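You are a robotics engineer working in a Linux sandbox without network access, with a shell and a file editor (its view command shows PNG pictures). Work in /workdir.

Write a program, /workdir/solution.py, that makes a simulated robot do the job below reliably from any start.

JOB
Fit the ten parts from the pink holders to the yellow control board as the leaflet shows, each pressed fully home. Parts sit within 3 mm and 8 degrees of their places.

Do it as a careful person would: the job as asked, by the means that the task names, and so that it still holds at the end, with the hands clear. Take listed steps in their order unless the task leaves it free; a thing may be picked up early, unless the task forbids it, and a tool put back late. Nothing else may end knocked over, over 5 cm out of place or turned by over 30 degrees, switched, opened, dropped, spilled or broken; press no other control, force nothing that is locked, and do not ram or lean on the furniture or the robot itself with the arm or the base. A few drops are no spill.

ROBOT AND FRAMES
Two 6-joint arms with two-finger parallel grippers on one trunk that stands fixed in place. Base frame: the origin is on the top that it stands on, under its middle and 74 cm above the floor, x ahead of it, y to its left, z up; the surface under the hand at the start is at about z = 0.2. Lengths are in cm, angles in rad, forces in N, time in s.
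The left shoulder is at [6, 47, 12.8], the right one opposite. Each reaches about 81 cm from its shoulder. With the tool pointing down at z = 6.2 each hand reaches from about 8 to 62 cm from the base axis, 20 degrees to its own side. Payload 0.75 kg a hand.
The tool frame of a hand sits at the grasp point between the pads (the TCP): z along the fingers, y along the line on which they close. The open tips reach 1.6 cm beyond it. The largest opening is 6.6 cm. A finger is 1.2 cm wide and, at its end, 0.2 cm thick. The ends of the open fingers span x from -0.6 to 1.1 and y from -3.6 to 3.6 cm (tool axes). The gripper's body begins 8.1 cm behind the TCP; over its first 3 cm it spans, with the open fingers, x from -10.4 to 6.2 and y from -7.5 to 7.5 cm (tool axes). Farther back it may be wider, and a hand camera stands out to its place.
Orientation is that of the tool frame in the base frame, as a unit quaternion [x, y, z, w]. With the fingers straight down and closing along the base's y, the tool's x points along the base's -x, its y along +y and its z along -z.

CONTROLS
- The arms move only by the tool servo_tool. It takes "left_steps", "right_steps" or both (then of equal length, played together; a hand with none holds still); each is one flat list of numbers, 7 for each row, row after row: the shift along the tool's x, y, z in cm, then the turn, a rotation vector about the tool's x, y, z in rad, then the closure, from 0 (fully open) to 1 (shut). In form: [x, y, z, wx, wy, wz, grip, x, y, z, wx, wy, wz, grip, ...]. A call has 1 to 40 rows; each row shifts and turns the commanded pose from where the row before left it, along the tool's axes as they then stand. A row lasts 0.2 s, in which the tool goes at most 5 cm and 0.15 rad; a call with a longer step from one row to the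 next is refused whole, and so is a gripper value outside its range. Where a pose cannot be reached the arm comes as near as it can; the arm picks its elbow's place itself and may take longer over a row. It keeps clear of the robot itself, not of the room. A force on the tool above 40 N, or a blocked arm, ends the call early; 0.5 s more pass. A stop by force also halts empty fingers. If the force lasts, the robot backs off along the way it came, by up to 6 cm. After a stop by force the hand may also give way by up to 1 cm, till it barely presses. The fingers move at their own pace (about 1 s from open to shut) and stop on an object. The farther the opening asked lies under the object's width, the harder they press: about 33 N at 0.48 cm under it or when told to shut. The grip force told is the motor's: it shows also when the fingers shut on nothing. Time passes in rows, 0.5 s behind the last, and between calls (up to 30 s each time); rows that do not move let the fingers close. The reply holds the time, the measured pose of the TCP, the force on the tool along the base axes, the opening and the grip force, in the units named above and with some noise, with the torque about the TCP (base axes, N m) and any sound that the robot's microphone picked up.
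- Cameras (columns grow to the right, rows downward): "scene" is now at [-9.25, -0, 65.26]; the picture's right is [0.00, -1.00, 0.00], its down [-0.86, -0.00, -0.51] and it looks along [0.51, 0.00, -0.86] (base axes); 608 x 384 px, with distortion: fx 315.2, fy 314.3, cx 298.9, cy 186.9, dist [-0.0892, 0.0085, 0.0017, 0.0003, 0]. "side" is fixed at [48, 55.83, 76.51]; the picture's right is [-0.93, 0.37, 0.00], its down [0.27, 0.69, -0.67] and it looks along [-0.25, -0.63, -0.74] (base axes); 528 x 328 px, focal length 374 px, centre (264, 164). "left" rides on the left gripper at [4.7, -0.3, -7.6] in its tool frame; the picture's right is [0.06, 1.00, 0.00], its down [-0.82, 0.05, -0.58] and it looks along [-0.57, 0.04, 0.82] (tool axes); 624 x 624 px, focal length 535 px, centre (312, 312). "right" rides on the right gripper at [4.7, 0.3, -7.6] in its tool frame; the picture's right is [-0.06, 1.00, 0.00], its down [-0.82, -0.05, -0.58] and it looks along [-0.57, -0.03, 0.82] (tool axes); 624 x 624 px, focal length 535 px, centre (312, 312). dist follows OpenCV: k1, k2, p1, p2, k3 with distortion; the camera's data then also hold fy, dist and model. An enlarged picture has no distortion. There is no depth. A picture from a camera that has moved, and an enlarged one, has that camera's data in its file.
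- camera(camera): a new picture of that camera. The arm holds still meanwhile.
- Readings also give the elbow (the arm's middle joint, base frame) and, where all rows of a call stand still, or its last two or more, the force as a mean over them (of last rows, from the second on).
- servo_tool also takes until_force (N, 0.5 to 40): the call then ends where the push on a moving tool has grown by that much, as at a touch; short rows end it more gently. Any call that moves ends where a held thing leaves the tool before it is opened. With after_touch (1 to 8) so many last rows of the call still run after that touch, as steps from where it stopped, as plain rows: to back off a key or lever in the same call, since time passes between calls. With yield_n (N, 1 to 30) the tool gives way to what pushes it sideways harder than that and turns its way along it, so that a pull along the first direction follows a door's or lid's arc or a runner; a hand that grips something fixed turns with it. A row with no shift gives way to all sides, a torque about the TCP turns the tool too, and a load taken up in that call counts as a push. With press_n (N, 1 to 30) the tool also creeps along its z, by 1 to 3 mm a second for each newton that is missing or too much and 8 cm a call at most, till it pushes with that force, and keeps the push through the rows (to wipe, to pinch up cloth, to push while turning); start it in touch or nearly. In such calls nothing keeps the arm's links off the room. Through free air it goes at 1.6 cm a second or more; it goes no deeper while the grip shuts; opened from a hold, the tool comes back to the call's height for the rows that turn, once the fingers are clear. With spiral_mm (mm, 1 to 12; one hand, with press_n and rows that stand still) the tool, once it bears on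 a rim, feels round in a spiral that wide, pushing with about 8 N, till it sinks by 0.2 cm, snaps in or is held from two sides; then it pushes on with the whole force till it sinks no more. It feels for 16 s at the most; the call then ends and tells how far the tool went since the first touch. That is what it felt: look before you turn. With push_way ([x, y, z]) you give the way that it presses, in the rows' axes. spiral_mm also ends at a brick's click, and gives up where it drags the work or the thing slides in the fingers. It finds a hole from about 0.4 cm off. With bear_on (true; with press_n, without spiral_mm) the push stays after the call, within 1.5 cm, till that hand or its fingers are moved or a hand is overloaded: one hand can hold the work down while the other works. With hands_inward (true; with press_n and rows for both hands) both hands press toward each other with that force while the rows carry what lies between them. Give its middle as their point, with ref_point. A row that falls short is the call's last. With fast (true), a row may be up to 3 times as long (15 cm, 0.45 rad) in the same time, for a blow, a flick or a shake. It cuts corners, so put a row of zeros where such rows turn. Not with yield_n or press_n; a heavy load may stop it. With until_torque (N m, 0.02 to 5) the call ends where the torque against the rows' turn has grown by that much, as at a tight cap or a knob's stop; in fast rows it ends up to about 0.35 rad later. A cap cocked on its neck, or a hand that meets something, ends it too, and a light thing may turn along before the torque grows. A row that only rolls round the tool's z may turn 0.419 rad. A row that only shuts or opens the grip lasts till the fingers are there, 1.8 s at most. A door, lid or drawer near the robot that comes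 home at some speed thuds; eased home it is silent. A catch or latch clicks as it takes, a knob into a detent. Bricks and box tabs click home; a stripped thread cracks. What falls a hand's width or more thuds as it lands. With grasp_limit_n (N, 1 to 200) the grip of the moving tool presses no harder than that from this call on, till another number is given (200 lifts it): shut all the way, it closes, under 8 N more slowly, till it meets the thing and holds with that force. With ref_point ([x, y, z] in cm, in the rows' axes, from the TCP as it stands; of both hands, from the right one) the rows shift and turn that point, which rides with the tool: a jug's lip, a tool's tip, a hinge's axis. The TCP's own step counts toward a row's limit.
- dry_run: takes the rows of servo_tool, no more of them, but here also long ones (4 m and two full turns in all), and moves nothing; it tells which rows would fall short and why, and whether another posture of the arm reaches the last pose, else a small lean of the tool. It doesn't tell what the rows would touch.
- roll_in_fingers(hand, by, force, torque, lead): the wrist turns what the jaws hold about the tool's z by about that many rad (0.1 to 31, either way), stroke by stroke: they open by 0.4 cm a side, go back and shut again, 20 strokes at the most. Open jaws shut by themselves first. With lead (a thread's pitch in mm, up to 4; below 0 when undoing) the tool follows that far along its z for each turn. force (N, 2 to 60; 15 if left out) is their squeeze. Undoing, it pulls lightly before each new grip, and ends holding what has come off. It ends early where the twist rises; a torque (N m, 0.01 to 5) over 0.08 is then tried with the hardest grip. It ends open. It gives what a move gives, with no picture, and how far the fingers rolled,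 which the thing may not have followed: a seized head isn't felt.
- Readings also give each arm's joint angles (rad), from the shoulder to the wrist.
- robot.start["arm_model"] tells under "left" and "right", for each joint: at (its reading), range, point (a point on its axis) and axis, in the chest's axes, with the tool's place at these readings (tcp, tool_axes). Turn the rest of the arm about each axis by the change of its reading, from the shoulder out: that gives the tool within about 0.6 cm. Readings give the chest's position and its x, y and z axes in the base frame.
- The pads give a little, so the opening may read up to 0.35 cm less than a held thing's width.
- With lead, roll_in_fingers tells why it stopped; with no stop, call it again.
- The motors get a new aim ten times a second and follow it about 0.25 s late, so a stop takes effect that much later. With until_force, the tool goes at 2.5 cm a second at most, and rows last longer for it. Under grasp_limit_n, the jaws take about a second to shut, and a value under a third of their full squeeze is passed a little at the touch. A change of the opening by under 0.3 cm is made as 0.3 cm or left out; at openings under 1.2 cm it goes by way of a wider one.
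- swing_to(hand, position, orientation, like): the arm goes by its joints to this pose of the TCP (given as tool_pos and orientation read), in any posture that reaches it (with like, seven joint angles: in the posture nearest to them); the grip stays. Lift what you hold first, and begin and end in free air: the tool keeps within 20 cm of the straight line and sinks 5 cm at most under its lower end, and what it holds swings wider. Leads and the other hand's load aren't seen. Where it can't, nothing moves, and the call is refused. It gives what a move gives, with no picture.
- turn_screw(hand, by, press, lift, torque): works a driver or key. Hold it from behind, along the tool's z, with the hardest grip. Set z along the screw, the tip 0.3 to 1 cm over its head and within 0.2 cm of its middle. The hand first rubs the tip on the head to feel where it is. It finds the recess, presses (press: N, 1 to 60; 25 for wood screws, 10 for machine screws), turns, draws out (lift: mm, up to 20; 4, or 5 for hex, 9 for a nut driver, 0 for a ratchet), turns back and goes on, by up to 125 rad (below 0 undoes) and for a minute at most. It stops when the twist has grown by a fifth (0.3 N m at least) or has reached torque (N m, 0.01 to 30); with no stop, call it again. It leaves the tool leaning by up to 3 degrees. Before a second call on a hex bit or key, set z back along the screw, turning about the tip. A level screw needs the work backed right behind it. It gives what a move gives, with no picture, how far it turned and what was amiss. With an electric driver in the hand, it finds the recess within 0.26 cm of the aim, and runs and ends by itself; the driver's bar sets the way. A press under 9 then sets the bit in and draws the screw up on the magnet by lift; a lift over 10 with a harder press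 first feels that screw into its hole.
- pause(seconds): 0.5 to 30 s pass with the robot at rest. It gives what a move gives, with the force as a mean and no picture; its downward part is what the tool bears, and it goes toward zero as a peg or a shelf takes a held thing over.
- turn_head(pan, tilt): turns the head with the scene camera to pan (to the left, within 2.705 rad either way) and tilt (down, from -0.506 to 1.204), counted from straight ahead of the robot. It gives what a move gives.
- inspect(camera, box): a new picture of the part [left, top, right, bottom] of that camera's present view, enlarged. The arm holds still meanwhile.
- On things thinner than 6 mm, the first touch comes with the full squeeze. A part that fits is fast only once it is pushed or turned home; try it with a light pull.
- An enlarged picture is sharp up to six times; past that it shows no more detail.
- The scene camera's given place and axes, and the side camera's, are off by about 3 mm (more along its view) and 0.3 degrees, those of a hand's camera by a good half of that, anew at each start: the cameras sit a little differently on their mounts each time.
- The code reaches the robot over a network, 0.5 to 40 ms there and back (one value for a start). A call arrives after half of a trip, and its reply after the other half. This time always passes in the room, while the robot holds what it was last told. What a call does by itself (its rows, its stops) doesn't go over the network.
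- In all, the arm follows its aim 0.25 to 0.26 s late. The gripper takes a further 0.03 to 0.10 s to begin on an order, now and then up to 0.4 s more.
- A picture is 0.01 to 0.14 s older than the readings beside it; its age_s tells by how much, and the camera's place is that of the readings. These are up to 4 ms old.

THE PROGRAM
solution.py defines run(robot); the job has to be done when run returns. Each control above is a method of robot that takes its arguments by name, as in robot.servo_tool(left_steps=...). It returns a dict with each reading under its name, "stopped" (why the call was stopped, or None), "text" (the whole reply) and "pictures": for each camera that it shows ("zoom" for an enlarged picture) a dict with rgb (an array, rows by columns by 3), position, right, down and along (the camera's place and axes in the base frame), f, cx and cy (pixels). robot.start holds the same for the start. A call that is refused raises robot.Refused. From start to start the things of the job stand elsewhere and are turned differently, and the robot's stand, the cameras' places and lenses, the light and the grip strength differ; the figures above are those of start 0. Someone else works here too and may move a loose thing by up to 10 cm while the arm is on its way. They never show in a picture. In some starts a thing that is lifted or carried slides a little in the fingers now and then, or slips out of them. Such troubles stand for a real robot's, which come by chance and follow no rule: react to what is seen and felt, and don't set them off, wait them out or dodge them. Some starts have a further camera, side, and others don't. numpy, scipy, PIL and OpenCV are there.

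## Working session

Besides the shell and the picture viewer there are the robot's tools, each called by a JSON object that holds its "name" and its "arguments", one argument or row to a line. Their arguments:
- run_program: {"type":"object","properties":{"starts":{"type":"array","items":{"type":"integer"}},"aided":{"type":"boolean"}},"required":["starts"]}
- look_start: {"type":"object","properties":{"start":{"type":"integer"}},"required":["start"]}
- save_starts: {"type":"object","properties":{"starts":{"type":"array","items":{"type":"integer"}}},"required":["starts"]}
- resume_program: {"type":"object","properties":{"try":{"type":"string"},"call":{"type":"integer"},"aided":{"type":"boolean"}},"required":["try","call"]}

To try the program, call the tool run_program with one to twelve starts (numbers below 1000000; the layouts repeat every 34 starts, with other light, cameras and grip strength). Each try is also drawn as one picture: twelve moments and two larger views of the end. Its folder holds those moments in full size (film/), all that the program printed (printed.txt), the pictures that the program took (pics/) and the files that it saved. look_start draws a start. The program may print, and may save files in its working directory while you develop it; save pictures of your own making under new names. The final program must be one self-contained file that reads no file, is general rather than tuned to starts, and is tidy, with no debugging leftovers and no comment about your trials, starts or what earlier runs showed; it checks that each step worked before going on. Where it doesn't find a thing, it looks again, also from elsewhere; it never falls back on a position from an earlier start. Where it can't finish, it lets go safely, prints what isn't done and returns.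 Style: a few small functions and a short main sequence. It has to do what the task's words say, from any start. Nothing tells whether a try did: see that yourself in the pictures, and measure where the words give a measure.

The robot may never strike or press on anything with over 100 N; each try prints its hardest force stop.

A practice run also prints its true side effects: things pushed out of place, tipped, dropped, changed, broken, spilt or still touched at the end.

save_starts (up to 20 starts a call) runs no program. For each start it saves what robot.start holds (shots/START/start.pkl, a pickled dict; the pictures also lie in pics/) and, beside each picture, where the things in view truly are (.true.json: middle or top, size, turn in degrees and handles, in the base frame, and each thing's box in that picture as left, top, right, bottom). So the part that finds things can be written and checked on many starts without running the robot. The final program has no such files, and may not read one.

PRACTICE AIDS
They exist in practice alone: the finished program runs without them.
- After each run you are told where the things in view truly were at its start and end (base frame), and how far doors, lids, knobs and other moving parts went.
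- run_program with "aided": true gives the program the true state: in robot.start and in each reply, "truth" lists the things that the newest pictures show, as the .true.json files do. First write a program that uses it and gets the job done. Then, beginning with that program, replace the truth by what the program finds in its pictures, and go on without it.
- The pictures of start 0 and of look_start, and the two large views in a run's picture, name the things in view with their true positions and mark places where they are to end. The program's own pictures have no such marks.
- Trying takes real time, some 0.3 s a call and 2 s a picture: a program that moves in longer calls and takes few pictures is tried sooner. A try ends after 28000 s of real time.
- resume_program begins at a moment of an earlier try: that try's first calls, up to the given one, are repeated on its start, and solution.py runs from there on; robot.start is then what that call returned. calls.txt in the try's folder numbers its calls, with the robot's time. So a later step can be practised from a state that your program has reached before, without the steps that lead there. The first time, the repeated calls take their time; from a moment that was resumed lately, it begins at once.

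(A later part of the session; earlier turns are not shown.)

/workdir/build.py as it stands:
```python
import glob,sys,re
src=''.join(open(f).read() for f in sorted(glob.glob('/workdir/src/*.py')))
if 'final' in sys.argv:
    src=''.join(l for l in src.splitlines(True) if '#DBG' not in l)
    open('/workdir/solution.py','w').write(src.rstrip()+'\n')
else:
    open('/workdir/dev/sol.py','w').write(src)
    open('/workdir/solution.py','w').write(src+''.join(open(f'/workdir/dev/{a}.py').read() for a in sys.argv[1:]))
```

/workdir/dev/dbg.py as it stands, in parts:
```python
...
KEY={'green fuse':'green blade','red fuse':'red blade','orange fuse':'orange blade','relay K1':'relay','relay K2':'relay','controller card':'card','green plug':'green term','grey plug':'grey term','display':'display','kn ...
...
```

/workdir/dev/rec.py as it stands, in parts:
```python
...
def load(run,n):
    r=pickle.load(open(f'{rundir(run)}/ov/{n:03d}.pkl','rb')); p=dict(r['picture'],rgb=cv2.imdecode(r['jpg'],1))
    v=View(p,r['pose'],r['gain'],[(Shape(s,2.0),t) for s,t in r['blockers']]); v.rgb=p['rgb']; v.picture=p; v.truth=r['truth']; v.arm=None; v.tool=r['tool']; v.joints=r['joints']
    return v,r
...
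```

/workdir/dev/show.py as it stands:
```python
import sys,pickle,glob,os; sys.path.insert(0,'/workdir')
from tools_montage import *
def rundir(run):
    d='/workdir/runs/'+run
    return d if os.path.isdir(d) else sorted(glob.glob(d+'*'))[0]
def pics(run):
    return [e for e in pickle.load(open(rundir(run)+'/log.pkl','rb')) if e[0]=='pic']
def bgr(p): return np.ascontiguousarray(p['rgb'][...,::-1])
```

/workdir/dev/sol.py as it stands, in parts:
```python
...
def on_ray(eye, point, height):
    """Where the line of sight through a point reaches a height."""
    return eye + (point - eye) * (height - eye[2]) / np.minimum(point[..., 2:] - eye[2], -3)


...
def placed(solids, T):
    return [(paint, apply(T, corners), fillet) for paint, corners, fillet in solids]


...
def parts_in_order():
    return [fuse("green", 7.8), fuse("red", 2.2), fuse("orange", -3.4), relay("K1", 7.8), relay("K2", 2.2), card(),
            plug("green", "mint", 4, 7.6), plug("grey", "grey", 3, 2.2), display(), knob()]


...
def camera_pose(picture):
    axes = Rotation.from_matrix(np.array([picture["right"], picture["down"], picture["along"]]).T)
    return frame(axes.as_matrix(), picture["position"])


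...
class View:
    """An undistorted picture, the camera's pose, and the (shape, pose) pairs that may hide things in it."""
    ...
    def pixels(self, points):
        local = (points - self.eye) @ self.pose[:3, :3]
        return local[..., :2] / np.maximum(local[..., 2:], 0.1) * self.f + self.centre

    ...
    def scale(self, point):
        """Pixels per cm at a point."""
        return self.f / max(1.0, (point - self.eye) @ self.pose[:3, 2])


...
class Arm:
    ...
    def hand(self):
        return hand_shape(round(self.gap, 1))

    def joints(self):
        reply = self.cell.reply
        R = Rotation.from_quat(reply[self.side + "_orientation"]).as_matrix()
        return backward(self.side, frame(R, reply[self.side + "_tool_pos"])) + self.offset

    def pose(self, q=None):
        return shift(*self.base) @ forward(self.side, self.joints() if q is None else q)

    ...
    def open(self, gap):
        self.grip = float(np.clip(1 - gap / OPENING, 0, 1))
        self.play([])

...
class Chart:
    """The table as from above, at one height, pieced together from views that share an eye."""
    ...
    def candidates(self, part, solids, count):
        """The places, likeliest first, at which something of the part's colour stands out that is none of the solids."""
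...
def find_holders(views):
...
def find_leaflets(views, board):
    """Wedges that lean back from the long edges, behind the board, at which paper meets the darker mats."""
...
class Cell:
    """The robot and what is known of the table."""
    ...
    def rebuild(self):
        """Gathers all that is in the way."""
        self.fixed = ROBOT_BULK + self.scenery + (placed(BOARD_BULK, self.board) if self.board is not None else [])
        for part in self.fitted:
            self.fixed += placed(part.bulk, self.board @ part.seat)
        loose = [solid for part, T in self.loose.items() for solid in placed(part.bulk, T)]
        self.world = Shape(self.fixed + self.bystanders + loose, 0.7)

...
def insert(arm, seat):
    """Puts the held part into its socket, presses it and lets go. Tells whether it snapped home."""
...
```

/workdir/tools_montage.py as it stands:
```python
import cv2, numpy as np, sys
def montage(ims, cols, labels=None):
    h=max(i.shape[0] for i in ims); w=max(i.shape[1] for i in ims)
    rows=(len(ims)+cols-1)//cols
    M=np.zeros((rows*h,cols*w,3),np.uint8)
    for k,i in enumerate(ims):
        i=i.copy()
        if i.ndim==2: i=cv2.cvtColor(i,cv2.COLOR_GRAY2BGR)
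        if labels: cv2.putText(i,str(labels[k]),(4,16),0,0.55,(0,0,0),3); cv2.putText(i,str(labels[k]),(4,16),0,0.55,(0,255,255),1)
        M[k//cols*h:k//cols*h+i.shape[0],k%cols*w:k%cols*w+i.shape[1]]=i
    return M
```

{"name": "run_program", "arguments": {
  "starts": [34,35,36,37,38,39,40,41,42,43,44,45],
  "aided": true
}}

```text
start 34: the program ran to its end; ended at 18 s after 38 calls; force stops 0; side effects: none; picture: runs/030_start34/film.png
truly, at the start (base frame, cm): blue plug-in relay middle [16.7, 26.5, 1.5], turned 164.0 degrees; blue plug-in relay middle [41.0, 16.6, 1.5], turned 138.0 degrees; green controller card middle [30.3, -24.9, 3.2], turned -97.0 degrees; green blade fuse middle [39.9, 1.3, 0.6], turned -152.0 degrees; red blade fuse middle [38.0, -11.1, 0.6], turned 173.0 degrees; orange blade fuse middle [47.6, 20.1, 0.6], turned 26.0 degrees; green terminal plug middle [17.3, 19.0, 0.9], turned 148.0 degrees; grey terminal plug middle [36.4, 7.5, 0.9], turned -50.0 degrees; red display module middle [40.5, -28.4, 1.3], turned 128.0 degrees; black knob middle [32.9, -19.9, 2.8], turned 33.0 degrees; pink parts holder middle [28.4, 19.5, 1.1], turned -90.0 degrees; pink parts holder middle [24.9, -24.2, 1.4], turned -97.0 degrees; control board leaflet middle [54.9, -8.7, 13.4], turned -87.0 degrees; brass thumb nut middle [23.4, 32.2, 0.9], turned 90.0 degrees; ferrite bar middle [30.4, 41.0, 0.7], turned -94.0 degrees; copper secondary coil middle [21.6, 41.0, 1.2], turned -86.0 degrees
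truly, at the end (base frame, cm): blue plug-in relay middle [16.7, 26.5, 1.5], turned 164.0 degrees; blue plug-in relay middle [41.0, 16.6, 1.5], turned 138.0 degrees; green controller card middle [30.3, -24.9, 3.2], turned -97.0 degrees; green blade fuse middle [39.9, 1.3, 0.6], turned -152.0 degrees; red blade fuse middle [38.0, -11.1, 0.6], turned 173.0 degrees; orange blade fuse middle [47.6, 20.1, 0.6], turned 26.0 degrees; green terminal plug middle [17.3, 19.0, 0.9], turned 148.0 degrees; grey terminal plug middle [36.4, 7.5, 0.9], turned -50.0 degrees; red display module middle [40.5, -28.4, 1.3], turned 128.0 degrees; black knob middle [32.9, -19.9, 2.8], turned 33.0 degrees; brass thumb nut middle [23.4, 32.2, 0.9], turned 90.0 degrees; copper secondary coil middle [21.6, 41.0, 1.2], turned -86.0 degrees; ferrite bar middle [30.4, 41.0, 0.7], turned -94.0 degrees; pink parts holder middle [24.9, -24.2, 1.4], turned -97.0 degrees; pink parts holder middle [28.4, 19.5, 1.1], turned -90.0 degrees; transformer foot plate middle [22.9, 55.0, 4.2], turned -90.0 degrees

start 35: the program ran to its end; ended at 18 s after 38 calls; force stops 0; side effects: none; picture: runs/030_start35/film.png
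truly, at the start (base frame, cm): blue plug-in relay middle [48.1, 27.1, 1.5], turned -145.0 degrees; blue plug-in relay middle [46.9, -5.1, 1.5], turned -107.0 degrees; green controller card middle [41.2, -23.2, 3.2], turned -93.0 degrees; green blade fuse middle [42.1, 5.4, 0.6], turned 17.0 degrees; red blade fuse middle [47.1, 9.7, 0.6], turned -178.0 degrees; orange blade fuse middle [21.7, 13.5, 0.5], turned -115.0 degrees; green terminal plug middle [44.4, 19.8, 0.9], turned 136.0 degrees; grey terminal plug middle [19.3, 9.0, 1.1], turned 88.0 degrees; red display module middle [23.9, -18.3, 1.1], turned 109.0 degrees; black knob middle [28.1, -33.0, 1.0], turned -24.0 degrees; pink parts holder middle [33.5, 19.5, 1.1], turned -90.0 degrees; pink parts holder middle [35.8, -22.9, 1.4], turned -93.0 degrees; brass thumb nut middle [28.4, 32.2, 0.9], turned 90.0 degrees; copper secondary coil middle [26.6, 41.0, 1.2], turned -86.0 degrees; ferrite bar middle [35.5, 41.0, 0.7], turned -94.0 degrees; control board leaflet middle [62.5, -3.2, 13.4], turned -90.0 degrees
truly, at the end (base frame, cm): blue plug-in relay middle [48.1, 27.1, 1.5], turned -145.0 degrees; blue plug-in relay middle [46.9, -5.1, 1.5], turned -107.0 degrees; green controller card middle [41.2, -23.2, 3.2], turned -93.0 degrees; green blade fuse middle [42.1, 5.4, 0.6], turned 17.0 degrees; red blade fuse middle [47.1, 9.7, 0.6], turned -178.0 degrees; orange blade fuse middle [21.7, 13.5, 0.5], turned -115.0 degrees; green terminal plug middle [44.4, 19.8, 0.9], turned 136.0 degrees; grey terminal plug middle [19.3, 9.0, 1.1], turned 88.0 degrees; red display module middle [23.9, -18.3, 1.1], turned 109.0 degrees; black knob middle [28.1, -33.0, 1.0], turned -24.0 degrees; copper secondary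 coil middle [26.6, 41.0, 1.2], turned -86.0 degrees; brass thumb nut middle [28.4, 32.2, 0.9], turned 90.0 degrees; ferrite bar middle [35.5, 41.0, 0.7], turned -94.0 degrees; pink parts holder middle [35.8, -22.9, 1.4], turned -93.0 degrees; pink parts holder middle [33.5, 19.5, 1.1], turned -90.0 degrees; transformer foot plate middle [28.0, 55.0, 4.2], turned -90.0 degrees

start 36: the program ran to its end; ended at 19 s after 38 calls; force stops 0; side effects: none; picture: runs/030_start36/film.png
truly, at the start (base frame, cm): blue plug-in relay middle [30.6, 11.5, 1.5], turned 123.0 degrees; blue plug-in relay middle [46.6, 10.3, 1.5], turned -168.0 degrees; green controller card middle [40.6, -24.6, 3.2], turned -72.0 degrees; green blade fuse middle [40.1, 8.3, 0.8], turned 90.0 degrees; red blade fuse middle [42.0, -10.3, 0.6], turned -178.0 degrees; orange blade fuse middle [24.0, 10.6, 0.8], turned -175.0 degrees; green terminal plug middle [23.0, 4.7, 0.9], turned 102.0 degrees; grey terminal plug middle [22.0, 26.7, 0.9], turned -66.0 degrees; red display module middle [41.6, -33.1, 1.1], turned 172.0 degrees; black knob middle [42.2, -17.9, 1.0], turned 179.0 degrees; pink parts holder middle [35.5, -26.2, 1.4], turned -72.0 degrees; pink parts holder middle [30.5, 20.3, 1.1], turned -87.0 degrees; control board leaflet middle [62.2, -4.0, 13.4], turned -92.0 degrees; brass thumb nut middle [28.4, 32.2, 0.9], turned 90.0 degrees; ferrite bar middle [35.5, 41.0, 0.7], turned -94.0 degrees; copper secondary coil middle [26.6, 41.0, 1.2], turned -86.0 degrees
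truly, at the end (base frame, cm): blue plug-in relay middle [30.6, 11.5, 1.5], turned 123.0 degrees; blue plug-in relay middle [46.6, 10.3, 1.5], turned -168.0 degrees; green controller card middle [40.6, -24.6, 3.2], turned -72.0 degrees; green blade fuse middle [40.1, 8.3, 0.8], turned 90.0 degrees; red blade fuse middle [42.0, -10.3, 0.6], turned -178.0 degrees; orange blade fuse middle [24.0, 10.6, 0.8], turned -175.0 degrees; green terminal plug middle [23.0, 4.7, 0.9], turned 102.0 degrees; grey terminal plug middle [22.0, 26.7, 0.9], turned -66.0 degrees; red display module middle [41.6, -33.1, 1.1], turned 172.0 degrees; black knob middle [42.2, -17.9, 1.0], turned 179.0 degrees; copper secondary coil middle [26.6, 41.0, 1.2], turned -86.0 degrees; brass thumb nut middle [28.4, 32.2, 0.9], turned 90.0 degrees; pink parts holder middle [35.5, -26.2, 1.4], turned -72.0 degrees; ferrite bar middle [35.5, 41.0, 0.7], turned -94.0 degrees; pink parts holder middle [30.5, 20.3, 1.1], turned -87.0 degrees; transformer foot plate middle [28.0, 55.0, 4.2], turned -90.0 degrees

start 37: the program ran to its end; ended at 19 s after 38 calls; force stops 0; side effects: none; picture: runs/030_start37/film.png
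truly, at the start (base frame, cm): blue plug-in relay middle [40.1, 0.3, 1.5], turned -13.0 degrees; blue plug-in relay middle [42.4, 28.4, 1.5], turned -90.0 degrees; green controller card middle [28.5, -26.2, 3.2], turned -78.0 degrees; green blade fuse middle [40.9, -12.0, 0.6], turned -90.0 degrees; red blade fuse middle [42.3, -26.8, 0.6], turned -174.0 degrees; orange blade fuse middle [38.0, 13.8, 0.6], turned -30.0 degrees; green terminal plug middle [40.1, 5.8, 0.9], turned -28.0 degrees; grey terminal plug middle [32.4, 16.0, 0.9], turned -11.0 degrees; red display module middle [15.5, -14.3, 1.1], turned -107.0 degrees; black knob middle [39.2, -18.7, 1.0], turned -88.0 degrees; control board leaflet middle [55.8, -0.4, 13.4], turned -95.0 degrees; pink parts holder middle [28.5, 23.2, 1.1], turned -93.0 degrees; pink parts holder middle [23.3, -27.4, 1.4], turned -78.0 degrees; brass thumb nut middle [23.4, 32.2, 0.9], turned 90.0 degrees; ferrite bar middle [30.4, 41.0, 0.7], turned -94.0 degrees; copper secondary coil middle [21.6, 41.0, 1.2], turned -86.0 degrees
truly, at the end (base frame, cm): blue plug-in relay middle [40.1, 0.3, 1.5], turned -13.0 degrees; blue plug-in relay middle [42.4, 28.4, 1.5], turned -90.0 degrees; green controller card middle [28.5, -26.2, 3.2], turned -78.0 degrees; green blade fuse middle [40.9, -12.0, 0.6], turned -90.0 degrees; red blade fuse middle [42.3, -26.8, 0.6], turned -174.0 degrees; orange blade fuse middle [38.0, 13.8, 0.6], turned -30.0 degrees; green terminal plug middle [40.1, 5.8, 0.9], turned -28.0 degrees; grey terminal plug middle [32.4, 16.0, 0.9], turned -11.0 degrees; red display module middle [15.5, -14.3, 1.1], turned -107.0 degrees; black knob middle [39.2, -18.7, 1.0], turned -88.0 degrees; brass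 thumb nut middle [23.4, 32.2, 0.9], turned 90.0 degrees; copper secondary coil middle [21.6, 41.0, 1.2], turned -86.0 degrees; ferrite bar middle [30.4, 41.0, 0.7], turned -94.0 degrees; pink parts holder middle [23.3, -27.4, 1.4], turned -78.0 degrees; pink parts holder middle [28.5, 23.2, 1.1], turned -93.0 degrees; transformer foot plate middle [22.9, 55.0, 4.2], turned -90.0 degrees

start 38: the program ran to its end; ended at 18 s after 38 calls; force stops 0; side effects: none; picture: runs/030_start38/film.png
truly, at the start (base frame, cm): blue plug-in relay middle [36.5, -5.7, 1.6], turned 0.0 degrees; blue plug-in relay middle [17.0, 24.9, 1.5], turned 178.0 degrees; green controller card middle [37.4, -27.8, 3.2], turned -101.0 degrees; green blade fuse middle [43.4, 15.1, 0.6], turned 79.0 degrees; red blade fuse middle [16.8, -22.7, 0.6], turned 131.0 degrees; orange blade fuse middle [14.8, -2.1, 0.4], turned -115.0 degrees; green terminal plug middle [37.6, 12.7, 0.9], turned 64.0 degrees; grey terminal plug middle [42.3, 25.7, 0.9], turned 152.0 degrees; red display module middle [17.1, -9.2, 1.2], turned 140.0 degrees; black knob middle [28.6, -30.5, 2.8], turned -123.0 degrees; pink parts holder middle [32.1, -26.8, 1.4], turned -101.0 degrees; control board leaflet middle [53.7, -10.1, 13.4], turned -88.0 degrees; pink parts holder middle [29.8, 21.4, 1.1], turned -101.0 degrees; brass thumb nut middle [23.4, 32.2, 0.9], turned 90.0 degrees
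truly, at the end (base frame, cm): blue plug-in relay middle [36.5, -5.7, 1.6], turned 0.0 degrees; blue plug-in relay middle [17.0, 24.9, 1.5], turned 178.0 degrees; green controller card middle [37.4, -27.8, 3.2], turned -101.0 degrees; green blade fuse middle [43.4, 15.1, 0.6], turned 79.0 degrees; red blade fuse middle [16.8, -22.7, 0.6], turned 131.0 degrees; orange blade fuse middle [14.8, -2.1, 0.4], turned -115.0 degrees; green terminal plug middle [37.6, 12.7, 0.9], turned 64.0 degrees; grey terminal plug middle [42.3, 25.7, 0.9], turned 152.0 degrees; red display module middle [17.1, -9.2, 1.2], turned 140.0 degrees; black knob middle [28.6, -30.5, 2.8], turned -123.0 degrees; brass thumb nut middle [23.4, 32.2, 0.9], turned 90.0 degrees; copper secondary coil middle [21.6, 41.0, 1.2], turned -86.0 degrees; pink parts holder middle [32.1, -26.8, 1.4], turned -101.0 degrees; ferrite bar middle [30.5, 41.0, 0.7], turned -94.0 degrees; pink parts holder middle [29.8, 21.4, 1.1], turned -101.0 degrees; transformer foot plate middle [22.9, 55.0, 4.2], turned -90.0 degrees

start 39: the program ran to its end; ended at 18 s after 38 calls; force stops 0; side effects: none; picture: runs/030_start39/film.png
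truly, at the start (base frame, cm): blue plug-in relay middle [40.2, 10.9, 1.5], turned 31.0 degrees; blue plug-in relay middle [18.0, 2.3, 1.5], turned -171.0 degrees; green controller card middle [33.6, -23.9, 3.2], turned -96.0 degrees; green blade fuse middle [18.0, 29.4, 0.6], turned 156.0 degrees; red blade fuse middle [41.5, -15.1, 0.6], turned 59.0 degrees; orange blade fuse middle [42.2, -5.6, 0.6], turned -172.0 degrees; green terminal plug middle [26.0, 15.0, 0.9], turned -89.0 degrees; grey terminal plug middle [19.6, 11.4, 1.2], turned 120.0 degrees; red display module middle [41.5, -26.2, 1.3], turned 15.0 degrees; black knob middle [14.0, -28.7, 1.0], turned -99.0 degrees; pink parts holder middle [28.2, -23.3, 1.4], turned -96.0 degrees; pink parts holder middle [31.7, 21.8, 1.1], turned -99.0 degrees; control board leaflet middle [56.9, -0.5, 13.4], turned -89.0 degrees; brass thumb nut middle [23.4, 32.2, 0.9], turned 90.0 degrees; ferrite bar middle [30.4, 41.0, 0.7], turned -94.0 degrees; copper secondary coil middle [21.6, 41.0, 1.2], turned -86.0 degrees
truly, at the end (base frame, cm): blue plug-in relay middle [40.2, 10.9, 1.5], turned 31.0 degrees; blue plug-in relay middle [18.0, 2.3, 1.5], turned -171.0 degrees; green controller card middle [33.6, -23.9, 3.2], turned -96.0 degrees; green blade fuse middle [18.0, 29.4, 0.6], turned 156.0 degrees; red blade fuse middle [41.5, -15.1, 0.6], turned 59.0 degrees; orange blade fuse middle [42.2, -5.6, 0.6], turned -172.0 degrees; green terminal plug middle [26.0, 15.0, 0.9], turned -89.0 degrees; grey terminal plug middle [19.6, 11.4, 1.2], turned 120.0 degrees; red display module middle [41.5, -26.2, 1.3], turned 15.0 degrees; black knob middle [14.0, -28.7, 1.0], turned -99.0 degrees; brass thumb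 nut middle [23.4, 32.2, 0.9], turned 90.0 degrees; copper secondary coil middle [21.6, 41.0, 1.2], turned -86.0 degrees; ferrite bar middle [30.4, 41.0, 0.7], turned -94.0 degrees; pink parts holder middle [28.2, -23.3, 1.4], turned -96.0 degrees; pink parts holder middle [31.7, 21.8, 1.1], turned -99.0 degrees; transformer foot plate middle [22.9, 55.0, 4.2], turned -90.0 degrees

start 40: the program ran to its end; ended at 19 s after 38 calls; force stops 0; side effects: none; picture: runs/030_start40/film.png
truly, at the start (base frame, cm): blue plug-in relay middle [23.0, 11.0, 1.8], turned 90.0 degrees; blue plug-in relay middle [41.5, 16.3, 1.5], turned 134.0 degrees; green controller card middle [37.1, -28.5, 3.2], turned -104.0 degrees; green blade fuse middle [16.9, -0.7, 0.6], turned 150.0 degrees; red blade fuse middle [42.7, -12.0, 0.6], turned -97.0 degrees; orange blade fuse middle [51.5, 22.5, 0.6], turned -80.0 degrees; green terminal plug middle [17.3, 23.3, 0.9], turned 50.0 degrees; grey terminal plug middle [41.0, 3.5, 0.9], turned 160.0 degrees; red display module middle [40.5, -6.0, 1.1], turned 147.0 degrees; black knob middle [22.6, -27.9, 1.1], turned 74.0 degrees; pink parts holder middle [31.8, -27.2, 1.4], turned -104.0 degrees; pink parts holder middle [28.5, 19.5, 1.1], turned -90.0 degrees; control board leaflet middle [56.6, -4.6, 13.4], turned -88.0 degrees; brass thumb nut middle [23.4, 32.2, 0.9], turned 90.0 degrees; ferrite bar middle [30.5, 41.0, 0.7], turned -94.0 degrees; copper secondary coil middle [21.6, 41.0, 1.2], turned -86.0 degrees
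truly, at the end (base frame, cm): blue plug-in relay middle [23.0, 11.0, 1.8], turned 90.0 degrees; blue plug-in relay middle [41.5, 16.3, 1.5], turned 134.0 degrees; green controller card middle [37.1, -28.5, 3.2], turned -104.0 degrees; green blade fuse middle [16.9, -0.7, 0.6], turned 150.0 degrees; red blade fuse middle [42.7, -12.0, 0.6], turned -97.0 degrees; orange blade fuse middle [51.5, 22.5, 0.6], turned -80.0 degrees; green terminal plug middle [17.3, 23.3, 0.9], turned 50.0 degrees; grey terminal plug middle [41.0, 3.5, 0.9], turned 160.0 degrees; red display module middle [40.5, -6.0, 1.1], turned 147.0 degrees; black knob middle [22.6, -27.9, 1.1], turned 74.0 degrees; brass thumb nut middle [23.4, 32.2, 0.9], turned 90.0 degrees; copper secondary coil middle [21.6, 41.0, 1.2], turned -86.0 degrees; pink parts holder middle [31.8, -27.2, 1.4], turned -104.0 degrees; ferrite bar middle [30.5, 41.0, 0.7], turned -94.0 degrees; pink parts holder middle [28.5, 19.5, 1.1], turned -90.0 degrees; transformer foot plate middle [23.0, 55.0, 4.2], turned -90.0 degrees

start 41: the program ran to its end; ended at 19 s after 38 calls; force stops 0; side effects: none; picture: runs/030_start41/film.png
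truly, at the start (base frame, cm): blue plug-in relay middle [51.3, 21.1, 1.5], turned 78.0 degrees; blue plug-in relay middle [39.9, 5.9, 1.9], turned 58.0 degrees; green controller card middle [42.8, -29.5, 3.2], turned -87.0 degrees; green blade fuse middle [24.1, -5.3, 1.0], turned -179.0 degrees; red blade fuse middle [22.9, -28.5, 0.6], turned 136.0 degrees; orange blade fuse middle [20.2, 1.2, 0.4], turned 97.0 degrees; green terminal plug middle [22.0, -15.2, 0.9], turned -97.0 degrees; grey terminal plug middle [42.3, -0.9, 0.9], turned 176.0 degrees; red display module middle [44.8, -7.7, 1.2], turned 180.0 degrees; black knob middle [40.8, -20.9, 1.1], turned -178.0 degrees; pink parts holder middle [33.5, 14.5, 1.1], turned -90.0 degrees; pink parts holder middle [37.4, -29.8, 1.4], turned -87.0 degrees; brass thumb nut middle [28.4, 27.2, 0.9], turned 90.0 degrees; control board leaflet middle [60.9, -6.6, 13.4], turned -95.0 degrees; copper secondary coil middle [26.6, 36.0, 1.2], turned -86.0 degrees; ferrite bar middle [35.5, 36.0, 0.7], turned -94.0 degrees
truly, at the end (base frame, cm): blue plug-in relay middle [51.3, 21.1, 1.5], turned 78.0 degrees; blue plug-in relay middle [39.9, 5.9, 1.9], turned 58.0 degrees; green controller card middle [42.8, -29.5, 3.2], turned -87.0 degrees; green blade fuse middle [24.1, -5.3, 1.0], turned -179.0 degrees; red blade fuse middle [22.9, -28.5, 0.6], turned 136.0 degrees; orange blade fuse middle [20.2, 1.2, 0.4], turned 97.0 degrees; green terminal plug middle [22.0, -15.2, 0.9], turned -97.0 degrees; grey terminal plug middle [42.3, -0.9, 0.9], turned 176.0 degrees; red display module middle [44.8, -7.7, 1.2], turned 180.0 degrees; black knob middle [40.8, -20.9, 1.1], turned -178.0 degrees; copper secondary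 coil middle [26.6, 36.0, 1.2], turned -86.0 degrees; pink parts holder middle [37.4, -29.8, 1.4], turned -87.0 degrees; brass thumb nut middle [28.4, 27.2, 0.9], turned 90.0 degrees; ferrite bar middle [35.5, 36.0, 0.7], turned -94.0 degrees; transformer foot plate middle [28.0, 50.0, 4.2], turned -90.0 degrees; steel clamp yoke middle [37.5, 50.0, 0.7], turned -88.0 degrees

start 42: the program ran to its end; ended at 19 s after 38 calls; force stops 0; side effects: none; picture: runs/030_start42/film.png
truly, at the start (base frame, cm): blue plug-in relay middle [16.7, 22.3, 1.5], turned 168.0 degrees; blue plug-in relay middle [37.4, -0.8, 1.5], turned -160.0 degrees; green controller card middle [33.9, -23.5, 3.2], turned -90.0 degrees; green blade fuse middle [41.3, 18.7, 0.6], turned -133.0 degrees; red blade fuse middle [40.9, -17.9, 0.6], turned -109.0 degrees; orange blade fuse middle [39.4, 10.0, 0.6], turned 10.0 degrees; green terminal plug middle [18.1, 10.8, 0.9], turned -55.0 degrees; grey terminal plug middle [16.6, -3.3, 0.8], turned 24.0 degrees; red display module middle [15.3, -18.4, 1.2], turned -45.0 degrees; black knob middle [36.9, -11.3, 1.0], turned -61.0 degrees; pink parts holder middle [28.4, 19.5, 1.1], turned -90.0 degrees; control board leaflet middle [55.3, -3.1, 13.4], turned -90.0 degrees; pink parts holder middle [28.5, -23.5, 1.4], turned -90.0 degrees; brass thumb nut middle [23.4, 32.2, 0.9], turned 90.0 degrees; ferrite bar middle [30.4, 41.0, 0.7], turned -94.0 degrees; copper secondary coil middle [21.6, 41.0, 1.2], turned -86.0 degrees
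truly, at the end (base frame, cm): blue plug-in relay middle [16.7, 22.3, 1.5], turned 168.0 degrees; blue plug-in relay middle [37.4, -0.8, 1.5], turned -160.0 degrees; green controller card middle [33.9, -23.5, 3.2], turned -90.0 degrees; green blade fuse middle [41.3, 18.7, 0.6], turned -133.0 degrees; red blade fuse middle [40.9, -17.9, 0.6], turned -109.0 degrees; orange blade fuse middle [39.4, 10.0, 0.6], turned 10.0 degrees; green terminal plug middle [18.1, 10.8, 0.9], turned -55.0 degrees; grey terminal plug middle [16.6, -3.3, 0.8], turned 24.0 degrees; red display module middle [15.3, -18.4, 1.2], turned -45.0 degrees; black knob middle [36.9, -11.3, 1.0], turned -61.0 degrees; brass thumb nut middle [23.4, 32.2, 0.9], turned 90.0 degrees; copper secondary coil middle [21.6, 41.0, 1.2], turned -86.0 degrees; ferrite bar middle [30.4, 41.0, 0.7], turned -94.0 degrees; pink parts holder middle [28.5, -23.5, 1.4], turned -90.0 degrees; pink parts holder middle [28.4, 19.5, 1.1], turned -90.0 degrees; transformer foot plate middle [22.9, 55.0, 4.2], turned -90.0 degrees

start 43: the program ran to its end; ended at 20 s after 38 calls; force stops 0; side effects: none; picture: runs/030_start43/film.png
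truly, at the start (base frame, cm): blue plug-in relay middle [21.4, 23.2, 1.4], turned 180.0 degrees; blue plug-in relay middle [46.7, 12.7, 1.5], turned -59.0 degrees; green controller card middle [29.2, -25.6, 3.2], turned -98.0 degrees; green blade fuse middle [21.5, 11.2, 0.5], turned 5.0 degrees; red blade fuse middle [45.0, -20.0, 0.6], turned 109.0 degrees; orange blade fuse middle [50.8, 25.7, 0.6], turned 119.0 degrees; green terminal plug middle [47.6, 2.4, 0.9], turned 145.0 degrees; grey terminal plug middle [41.6, -6.3, 0.9], turned -90.0 degrees; red display module middle [21.5, -16.1, 1.2], turned 16.0 degrees; black knob middle [33.8, -20.1, 1.0], turned -88.0 degrees; pink parts holder middle [33.5, 19.5, 1.1], turned -90.0 degrees; pink parts holder middle [23.9, -24.9, 1.4], turned -98.0 degrees; control board leaflet middle [62.3, 0.7, 13.4], turned -92.0 degrees; brass thumb nut middle [28.4, 32.2, 0.9], turned 90.0 degrees; ferrite bar middle [35.5, 41.0, 0.7], turned -94.0 degrees; copper secondary coil middle [26.6, 41.0, 1.2], turned -86.0 degrees
truly, at the end (base frame, cm): blue plug-in relay middle [21.4, 23.2, 1.4], turned 180.0 degrees; blue plug-in relay middle [46.7, 12.7, 1.5], turned -59.0 degrees; green controller card middle [29.2, -25.6, 3.2], turned -98.0 degrees; green blade fuse middle [21.5, 11.2, 0.5], turned 5.0 degrees; red blade fuse middle [45.0, -20.0, 0.6], turned 109.0 degrees; orange blade fuse middle [50.8, 25.7, 0.6], turned 119.0 degrees; green terminal plug middle [47.6, 2.4, 0.9], turned 145.0 degrees; grey terminal plug middle [41.6, -6.3, 0.9], turned -90.0 degrees; red display module middle [21.5, -16.1, 1.2], turned 16.0 degrees; black knob middle [33.8, -20.1, 1.0], turned -88.0 degrees; copper secondary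 coil middle [26.6, 41.0, 1.2], turned -86.0 degrees; brass thumb nut middle [28.4, 32.2, 0.9], turned 90.0 degrees; pink parts holder middle [23.9, -24.9, 1.4], turned -98.0 degrees; ferrite bar middle [35.5, 41.0, 0.7], turned -94.0 degrees; pink parts holder middle [33.5, 19.5, 1.1], turned -90.0 degrees; transformer foot plate middle [28.0, 55.0, 4.2], turned -90.0 degrees

start 44: the program ran to its end; ended at 19 s after 38 calls; force stops 0; side effects: none; picture: runs/030_start44/film.png
truly, at the start (base frame, cm): blue plug-in relay middle [18.0, 8.7, 1.5], turned -166.0 degrees; blue plug-in relay middle [53.5, 19.8, 1.5], turned 62.0 degrees; green controller card middle [30.8, -26.0, 3.2], turned -105.0 degrees; green blade fuse middle [43.2, 20.8, 0.6], turned -55.0 degrees; red blade fuse middle [39.5, -8.2, 0.6], turned -95.0 degrees; orange blade fuse middle [16.9, 22.3, 0.6], turned 118.0 degrees; green terminal plug middle [17.3, -2.0, 0.9], turned 112.0 degrees; grey terminal plug middle [37.7, -2.6, 0.9], turned -57.0 degrees; red display module middle [41.4, -29.5, 1.3], turned 38.0 degrees; black knob middle [40.7, -13.3, 1.0], turned 116.0 degrees; pink parts holder middle [25.6, -24.6, 1.4], turned -105.0 degrees; pink parts holder middle [28.5, 19.5, 1.1], turned -90.0 degrees; control board leaflet middle [54.8, -8.4, 13.4], turned -92.0 degrees; brass thumb nut middle [23.4, 32.2, 0.9], turned 90.0 degrees; ferrite bar middle [30.5, 41.0, 0.7], turned -94.0 degrees; copper secondary coil middle [21.6, 41.0, 1.2], turned -86.0 degrees
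truly, at the end (base frame, cm): blue plug-in relay middle [18.0, 8.7, 1.5], turned -166.0 degrees; blue plug-in relay middle [53.5, 19.8, 1.5], turned 62.0 degrees; green controller card middle [30.8, -26.0, 3.2], turned -105.0 degrees; green blade fuse middle [43.2, 20.8, 0.6], turned -55.0 degrees; red blade fuse middle [39.5, -8.2, 0.6], turned -95.0 degrees; orange blade fuse middle [16.9, 22.3, 0.6], turned 118.0 degrees; green terminal plug middle [17.3, -2.0, 0.9], turned 112.0 degrees; grey terminal plug middle [37.7, -2.6, 0.9], turned -57.0 degrees; red display module middle [41.4, -29.5, 1.3], turned 38.0 degrees; black knob middle [40.7, -13.3, 1.0], turned 116.0 degrees; copper secondary coil middle [21.6, 41.0, 1.2], turned -86.0 degrees; brass thumb nut middle [23.4, 32.2, 0.9], turned 90.0 degrees; ferrite bar middle [30.5, 41.0, 0.7], turned -94.0 degrees; pink parts holder middle [25.6, -24.6, 1.4], turned -105.0 degrees; pink parts holder middle [28.5, 19.5, 1.1], turned -90.0 degrees; transformer foot plate middle [23.0, 55.0, 4.2], turned -90.0 degrees

start 45: the program ran to its end; ended at 20 s after 38 calls; force stops 0; side effects: none; picture: runs/030_start45/film.png
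truly, at the start (base frame, cm): blue plug-in relay middle [18.0, 19.3, 1.5], turned 98.0 degrees; blue plug-in relay middle [41.2, -10.7, 1.5], turned -63.0 degrees; green controller card middle [22.1, -24.7, 3.2], turned -72.0 degrees; green blade fuse middle [15.6, -2.4, 0.5], turned 169.0 degrees; red blade fuse middle [36.0, 9.0, 0.8], turned 132.0 degrees; orange blade fuse middle [18.5, 13.6, 0.6], turned -40.0 degrees; green terminal plug middle [41.0, 0.2, 0.9], turned -36.0 degrees; grey terminal plug middle [40.3, 19.3, 0.9], turned 132.0 degrees; red display module middle [37.3, -22.6, 1.3], turned 177.0 degrees; black knob middle [35.3, -15.0, 1.0], turned -64.0 degrees; pink parts holder middle [30.7, 20.1, 1.1], turned -91.0 degrees; control board leaflet middle [57.3, -5.7, 13.4], turned -93.0 degrees; pink parts holder middle [16.9, -26.3, 1.4], turned -72.0 degrees; brass thumb nut middle [23.4, 32.2, 0.9], turned 90.0 degrees; ferrite bar middle [30.4, 41.0, 0.7], turned -94.0 degrees; copper secondary coil middle [21.6, 41.0, 1.2], turned -86.0 degrees
truly, at the end (base frame, cm): blue plug-in relay middle [18.0, 19.3, 1.5], turned 98.0 degrees; blue plug-in relay middle [41.2, -10.7, 1.5], turned -63.0 degrees; green controller card middle [22.1, -24.7, 3.2], turned -72.0 degrees; green blade fuse middle [15.6, -2.4, 0.5], turned 169.0 degrees; red blade fuse middle [36.0, 9.0, 0.8], turned 132.0 degrees; orange blade fuse middle [18.5, 13.6, 0.6], turned -40.0 degrees; green terminal plug middle [41.0, 0.2, 0.9], turned -36.0 degrees; grey terminal plug middle [40.3, 19.3, 0.9], turned 132.0 degrees; red display module middle [37.3, -22.6, 1.3], turned 177.0 degrees; black knob middle [35.3, -15.0, 1.0], turned -64.0 degrees; copper secondary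 coil middle [21.6, 41.0, 1.2], turned -86.0 degrees; brass thumb nut middle [23.4, 32.2, 0.9], turned 90.0 degrees; ferrite bar middle [30.4, 41.0, 0.7], turned -94.0 degrees; pink parts holder middle [16.9, -26.3, 1.4], turned -72.0 degrees; pink parts holder middle [30.7, 20.1, 1.1], turned -91.0 degrees; transformer foot plate middle [22.9, 55.0, 4.2], turned -90.0 degrees
```

```bash
cd /workdir && rm -rf runs/030*/pics; python3 - <<'E'
import numpy as np,glob
np.set_printoptions(suppress=True,precision=0,linewidth=200)
for d in sorted(glob.glob('runs/030*'))[:5]:
    J=np.loadtxt(d+'/joints.txt')
    print(d,' | '.join(f"{int(r[0])} "+str((r[2:8]-r[8:14])*1e3) for r in J[J[:,1]==0]))
E
tail -7 runs/030_start34/calls.txt; cat runs/030_start34/dbg.txt | cut -c1-200
cat > dev/off.py <<'E'
"""offline cell from tiles.pkl"""
import sys,time,glob,pickle; sys.path.insert(0,'/workdir/dev')
import dbg; dbg.SAVE=False; dbg.ON=False
from show import montage
from sol import *
import sol
def unpack(p): return dict(p,rgb=cv2.imdecode(p['jpg'],1))
def paths():
    ps={}
    for p in sorted(glob.glob('/workdir/runs/*/tiles.pkl')+glob.glob('/workdir/data/*/tiles.pkl')): ps[int(p.split('_start')[1].split('/')[0])]=p
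    return ps
def offline(start):
    log=pickle.load(open(paths()[start],'rb'))
    class R: start=log['start']
    cell=Cell(R,parts_in_order()); cell.reply=log['reply']
    cell.board,cell.correction,cell.gain,cell.overview=log['board'],log['correction'],log['gain'],log['overview']
    def mk(p):
        p=unpack(p); v=View(p,cell.correction@camera_pose(p),cell.gain); v.picture=p; v.rgb=p['rgb']; v.truth=log['truth']; v.arm=None; v.id=0; return v
    tiles=[mk(p) for p in log['tiles']]; fine=[mk(p) for p in log['fine']]
    cell.photograph=lambda: tiles
    def view(target,zoom):
        import copy
        v=copy.copy(max(fine+tiles,key=lambda v:min(np.min(np.minimum(v.pixels(target),v.size-v.pixels(target)))/v.scale(target),3.5)+v.f/1000))
        v.blockers=[]; return v
    cell.view=view; cell.truth=log['truth']; cell.tiles=tiles; cell.rebuild()
    return cell
def truths(cell,part): return [np.array(t['centre'])+[.25,.1,-.15] for t in cell.truth if dbg.KEY[part.name] in t['name'] and t['centre'][1]<31]
E
cat > dev/t_cand.py <<'E'
from off import *
dbg.say=lambda *a:None
bad=0;tot=0
for s in ([int(a) for a in sys.argv[1:]] or paths()):
    cell=offline(s); views=cell.tiles
    cell.scenery=find_holders(views)+find_leaflets(views,cell.board); cell.rebuild()
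    chart=Chart(views,1.2); hands=[solid for arm in cell.arms.values() for solid in placed(arm.hand.solids,arm.pose())]
    out=[]
    for part in cell.parts[:4]+cell.parts[5:]:
        c=chart.candidates(part,cell.fixed+hands,12); tot+=min(len(c),5)
        for t in truths(cell,part):
            d=[norm((on_ray(chart.eye,t,1.2)-p)[:2]) for p in c]
            k=next((i for i,x in enumerate(d) if x<1.9),'MISS')
            if k=='MISS' or k>1: out.append(f"{part.name}:{k}/{len(c)}")
    print(s,out,[tuple(p[1][0,:2].round(0).tolist()) for p in cell.scenery if p[0]=='paper'])
print(tot)
E
python3 build.py; cd dev; python3 t_cand.py
```

```text
runs/030_start34 4 [ -1.  -3.   2. -10.   1.  -4.] | 32 [ 0. -5. -3. -2.  1. -4.] | 33 [  1.  -7. -15.   1.  -4.   0.] | 34 [  1. -12.  -2.  -1.  -5.  -3.] | 34 [  3. -11.  -3.  -3.  -4.  -1.] | 35 [  2.  -9. -13.   1.  -3.   3.] | 36 [ -6. -18.   4.  -2.  -2. -10.]
runs/030_start35 4 [-6. -1.  1. -8.  0. -4.] | 32 [-5. -0. -4. -0.  1. -3.] | 33 [  5.   1. -22.  -2.  -4.   7.] | 34 [ -8. -18.   1.   0.   0.  -6.] | 34 [ -8. -17.  -0.   0.   1.  -6.] | 35 [  1.  -5. -16.  -0.  -3.   1.] | 36 [ -7. -19.   1.  -3.   1.  -5.]
runs/030_start36 4 [-1. -5. -0. -4.  4.  1.] | 32 [-0. -6. -2. -4.  2.  2.] | 33 [  6.  -1. -21.  -1.  -0.  10.] | 34 [ -3. -20.  -4.  -4.  10.  -3.] | 34 [ -1. -14.  -7.  -3.   4.   1.] | 35 [  5.  -2. -21.  -0.  -0.   9.] | 36 [ -1. -20.   6.  -4.  -1.   1.]
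runs/030_start37 4 [ 9. -6.  3. -6. -2.  4.] | 32 [ 7. -6. -3. -5.  1.  2.] | 33 [ -5.  -8. -16.  -0.  -0.  -1.] | 34 [  6. -11.  -3.  -2.  -3.   6.] | 34 [  6. -11.  -4.  -2.  -3.   6.] | 35 [ 11.  -8. -19.   1.   1.  15.] | 36 [-15. -20.   1.  -2.   3. -15.]
runs/030_start38 4 [-8. -4. 10. -2. -4. -5.] | 32 [-2. -3. -1. -0.  1. -0.] | 33 [ -0.  -2. -18.   3.  -4.   1.] | 34 [ -5. -21.  10.   0.  -5.  -5.] | 34 [ -5. -15.  -1.  -1.  -3.  -3.] | 35 [ -1.  -3. -22.   3.   1.   0.] | 36 [ -1. -15.  -2.   0.   0.  -1.]
32 7.6 s inspect
33 8.3 s swing_to
34 10.6 s servo_tool
35 13.0 s servo_tool
36 13.7 s swing_to
37 16.0 s servo_tool
38 18.4 s servo_tool
[10 6s 11r1] #0 board 0.55 [1.32 1.33 1.28] [26.85 -1.91  2.89]
34 ['controller card:2/12', 'grey plug:3/12', 'display:2/12'] [(46.0, -31.0), (63.0, 14.0)]
35 ['controller card:2/12', 'grey plug:5/12', 'display:3/12'] [(53.0, -25.0), (64.0, 19.0)]
36 ['controller card:6/12', 'grey plug:MISS/12', 'display:2/12'] [(52.0, -26.0), (64.0, 17.0)]
37 ['controller card:2/12', 'display:2/12'] [(45.0, -21.0), (44.0, 34.0)]
38 ['controller card:2/12', 'grey plug:MISS/12', 'display:7/12', 'knob:MISS/12'] [(45.0, -32.0), (63.0, 13.0)]
39 ['controller card:3/12', 'grey plug:10/12', 'display:2/12'] [(47.0, -23.0), (44.0, 33.0)]
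40 ['controller card:2/12', 'grey plug:MISS/12'] [(48.0, -26.0), (64.0, 19.0)]
41 ['display:MISS/12'] [(50.0, -28.0), (49.0, 28.0)]
42 ['controller card:2/12', 'grey plug:11/12', 'display:2/12'] [(45.0, -25.0), (64.0, 18.0)]
43 ['grey plug:2/12', 'display:2/12'] [(52.0, -21.0), (49.0, 34.0)]
44 ['controller card:3/12', 'grey plug:8/12', 'display:2/12'] [(45.0, -31.0), (63.0, 14.0)]
45 ['controller card:7/12', 'grey plug:2/12', 'display:2/12'] [(48.0, -27.0), (64.0, 17.0)]
473
```

```bash
cd /workdir/dev && cat > /tmp/v.py <<'E'
import sys; sys.path.insert(0,'/workdir/dev')
from off import *
dbg.say=lambda *a:None
ims=[]
for s in (36,38,40,41):
    cell=offline(s); chart=Chart(cell.tiles,1.2)
    img=np.clip(chart.image[...,::-1],0,255).astype('u1').transpose(1,0,2)[::-1,::-1]
    ims.append(cv2.resize(img,None,fx=1.5,fy=1.5,interpolation=cv2.INTER_CUBIC))
cv2.imwrite('/workdir/tmp/a.png',np.vstack([np.hstack(ims[:2]),np.hstack(ims[2:])]))
E
python3 /tmp/v.py
```

```text
(no output)
```

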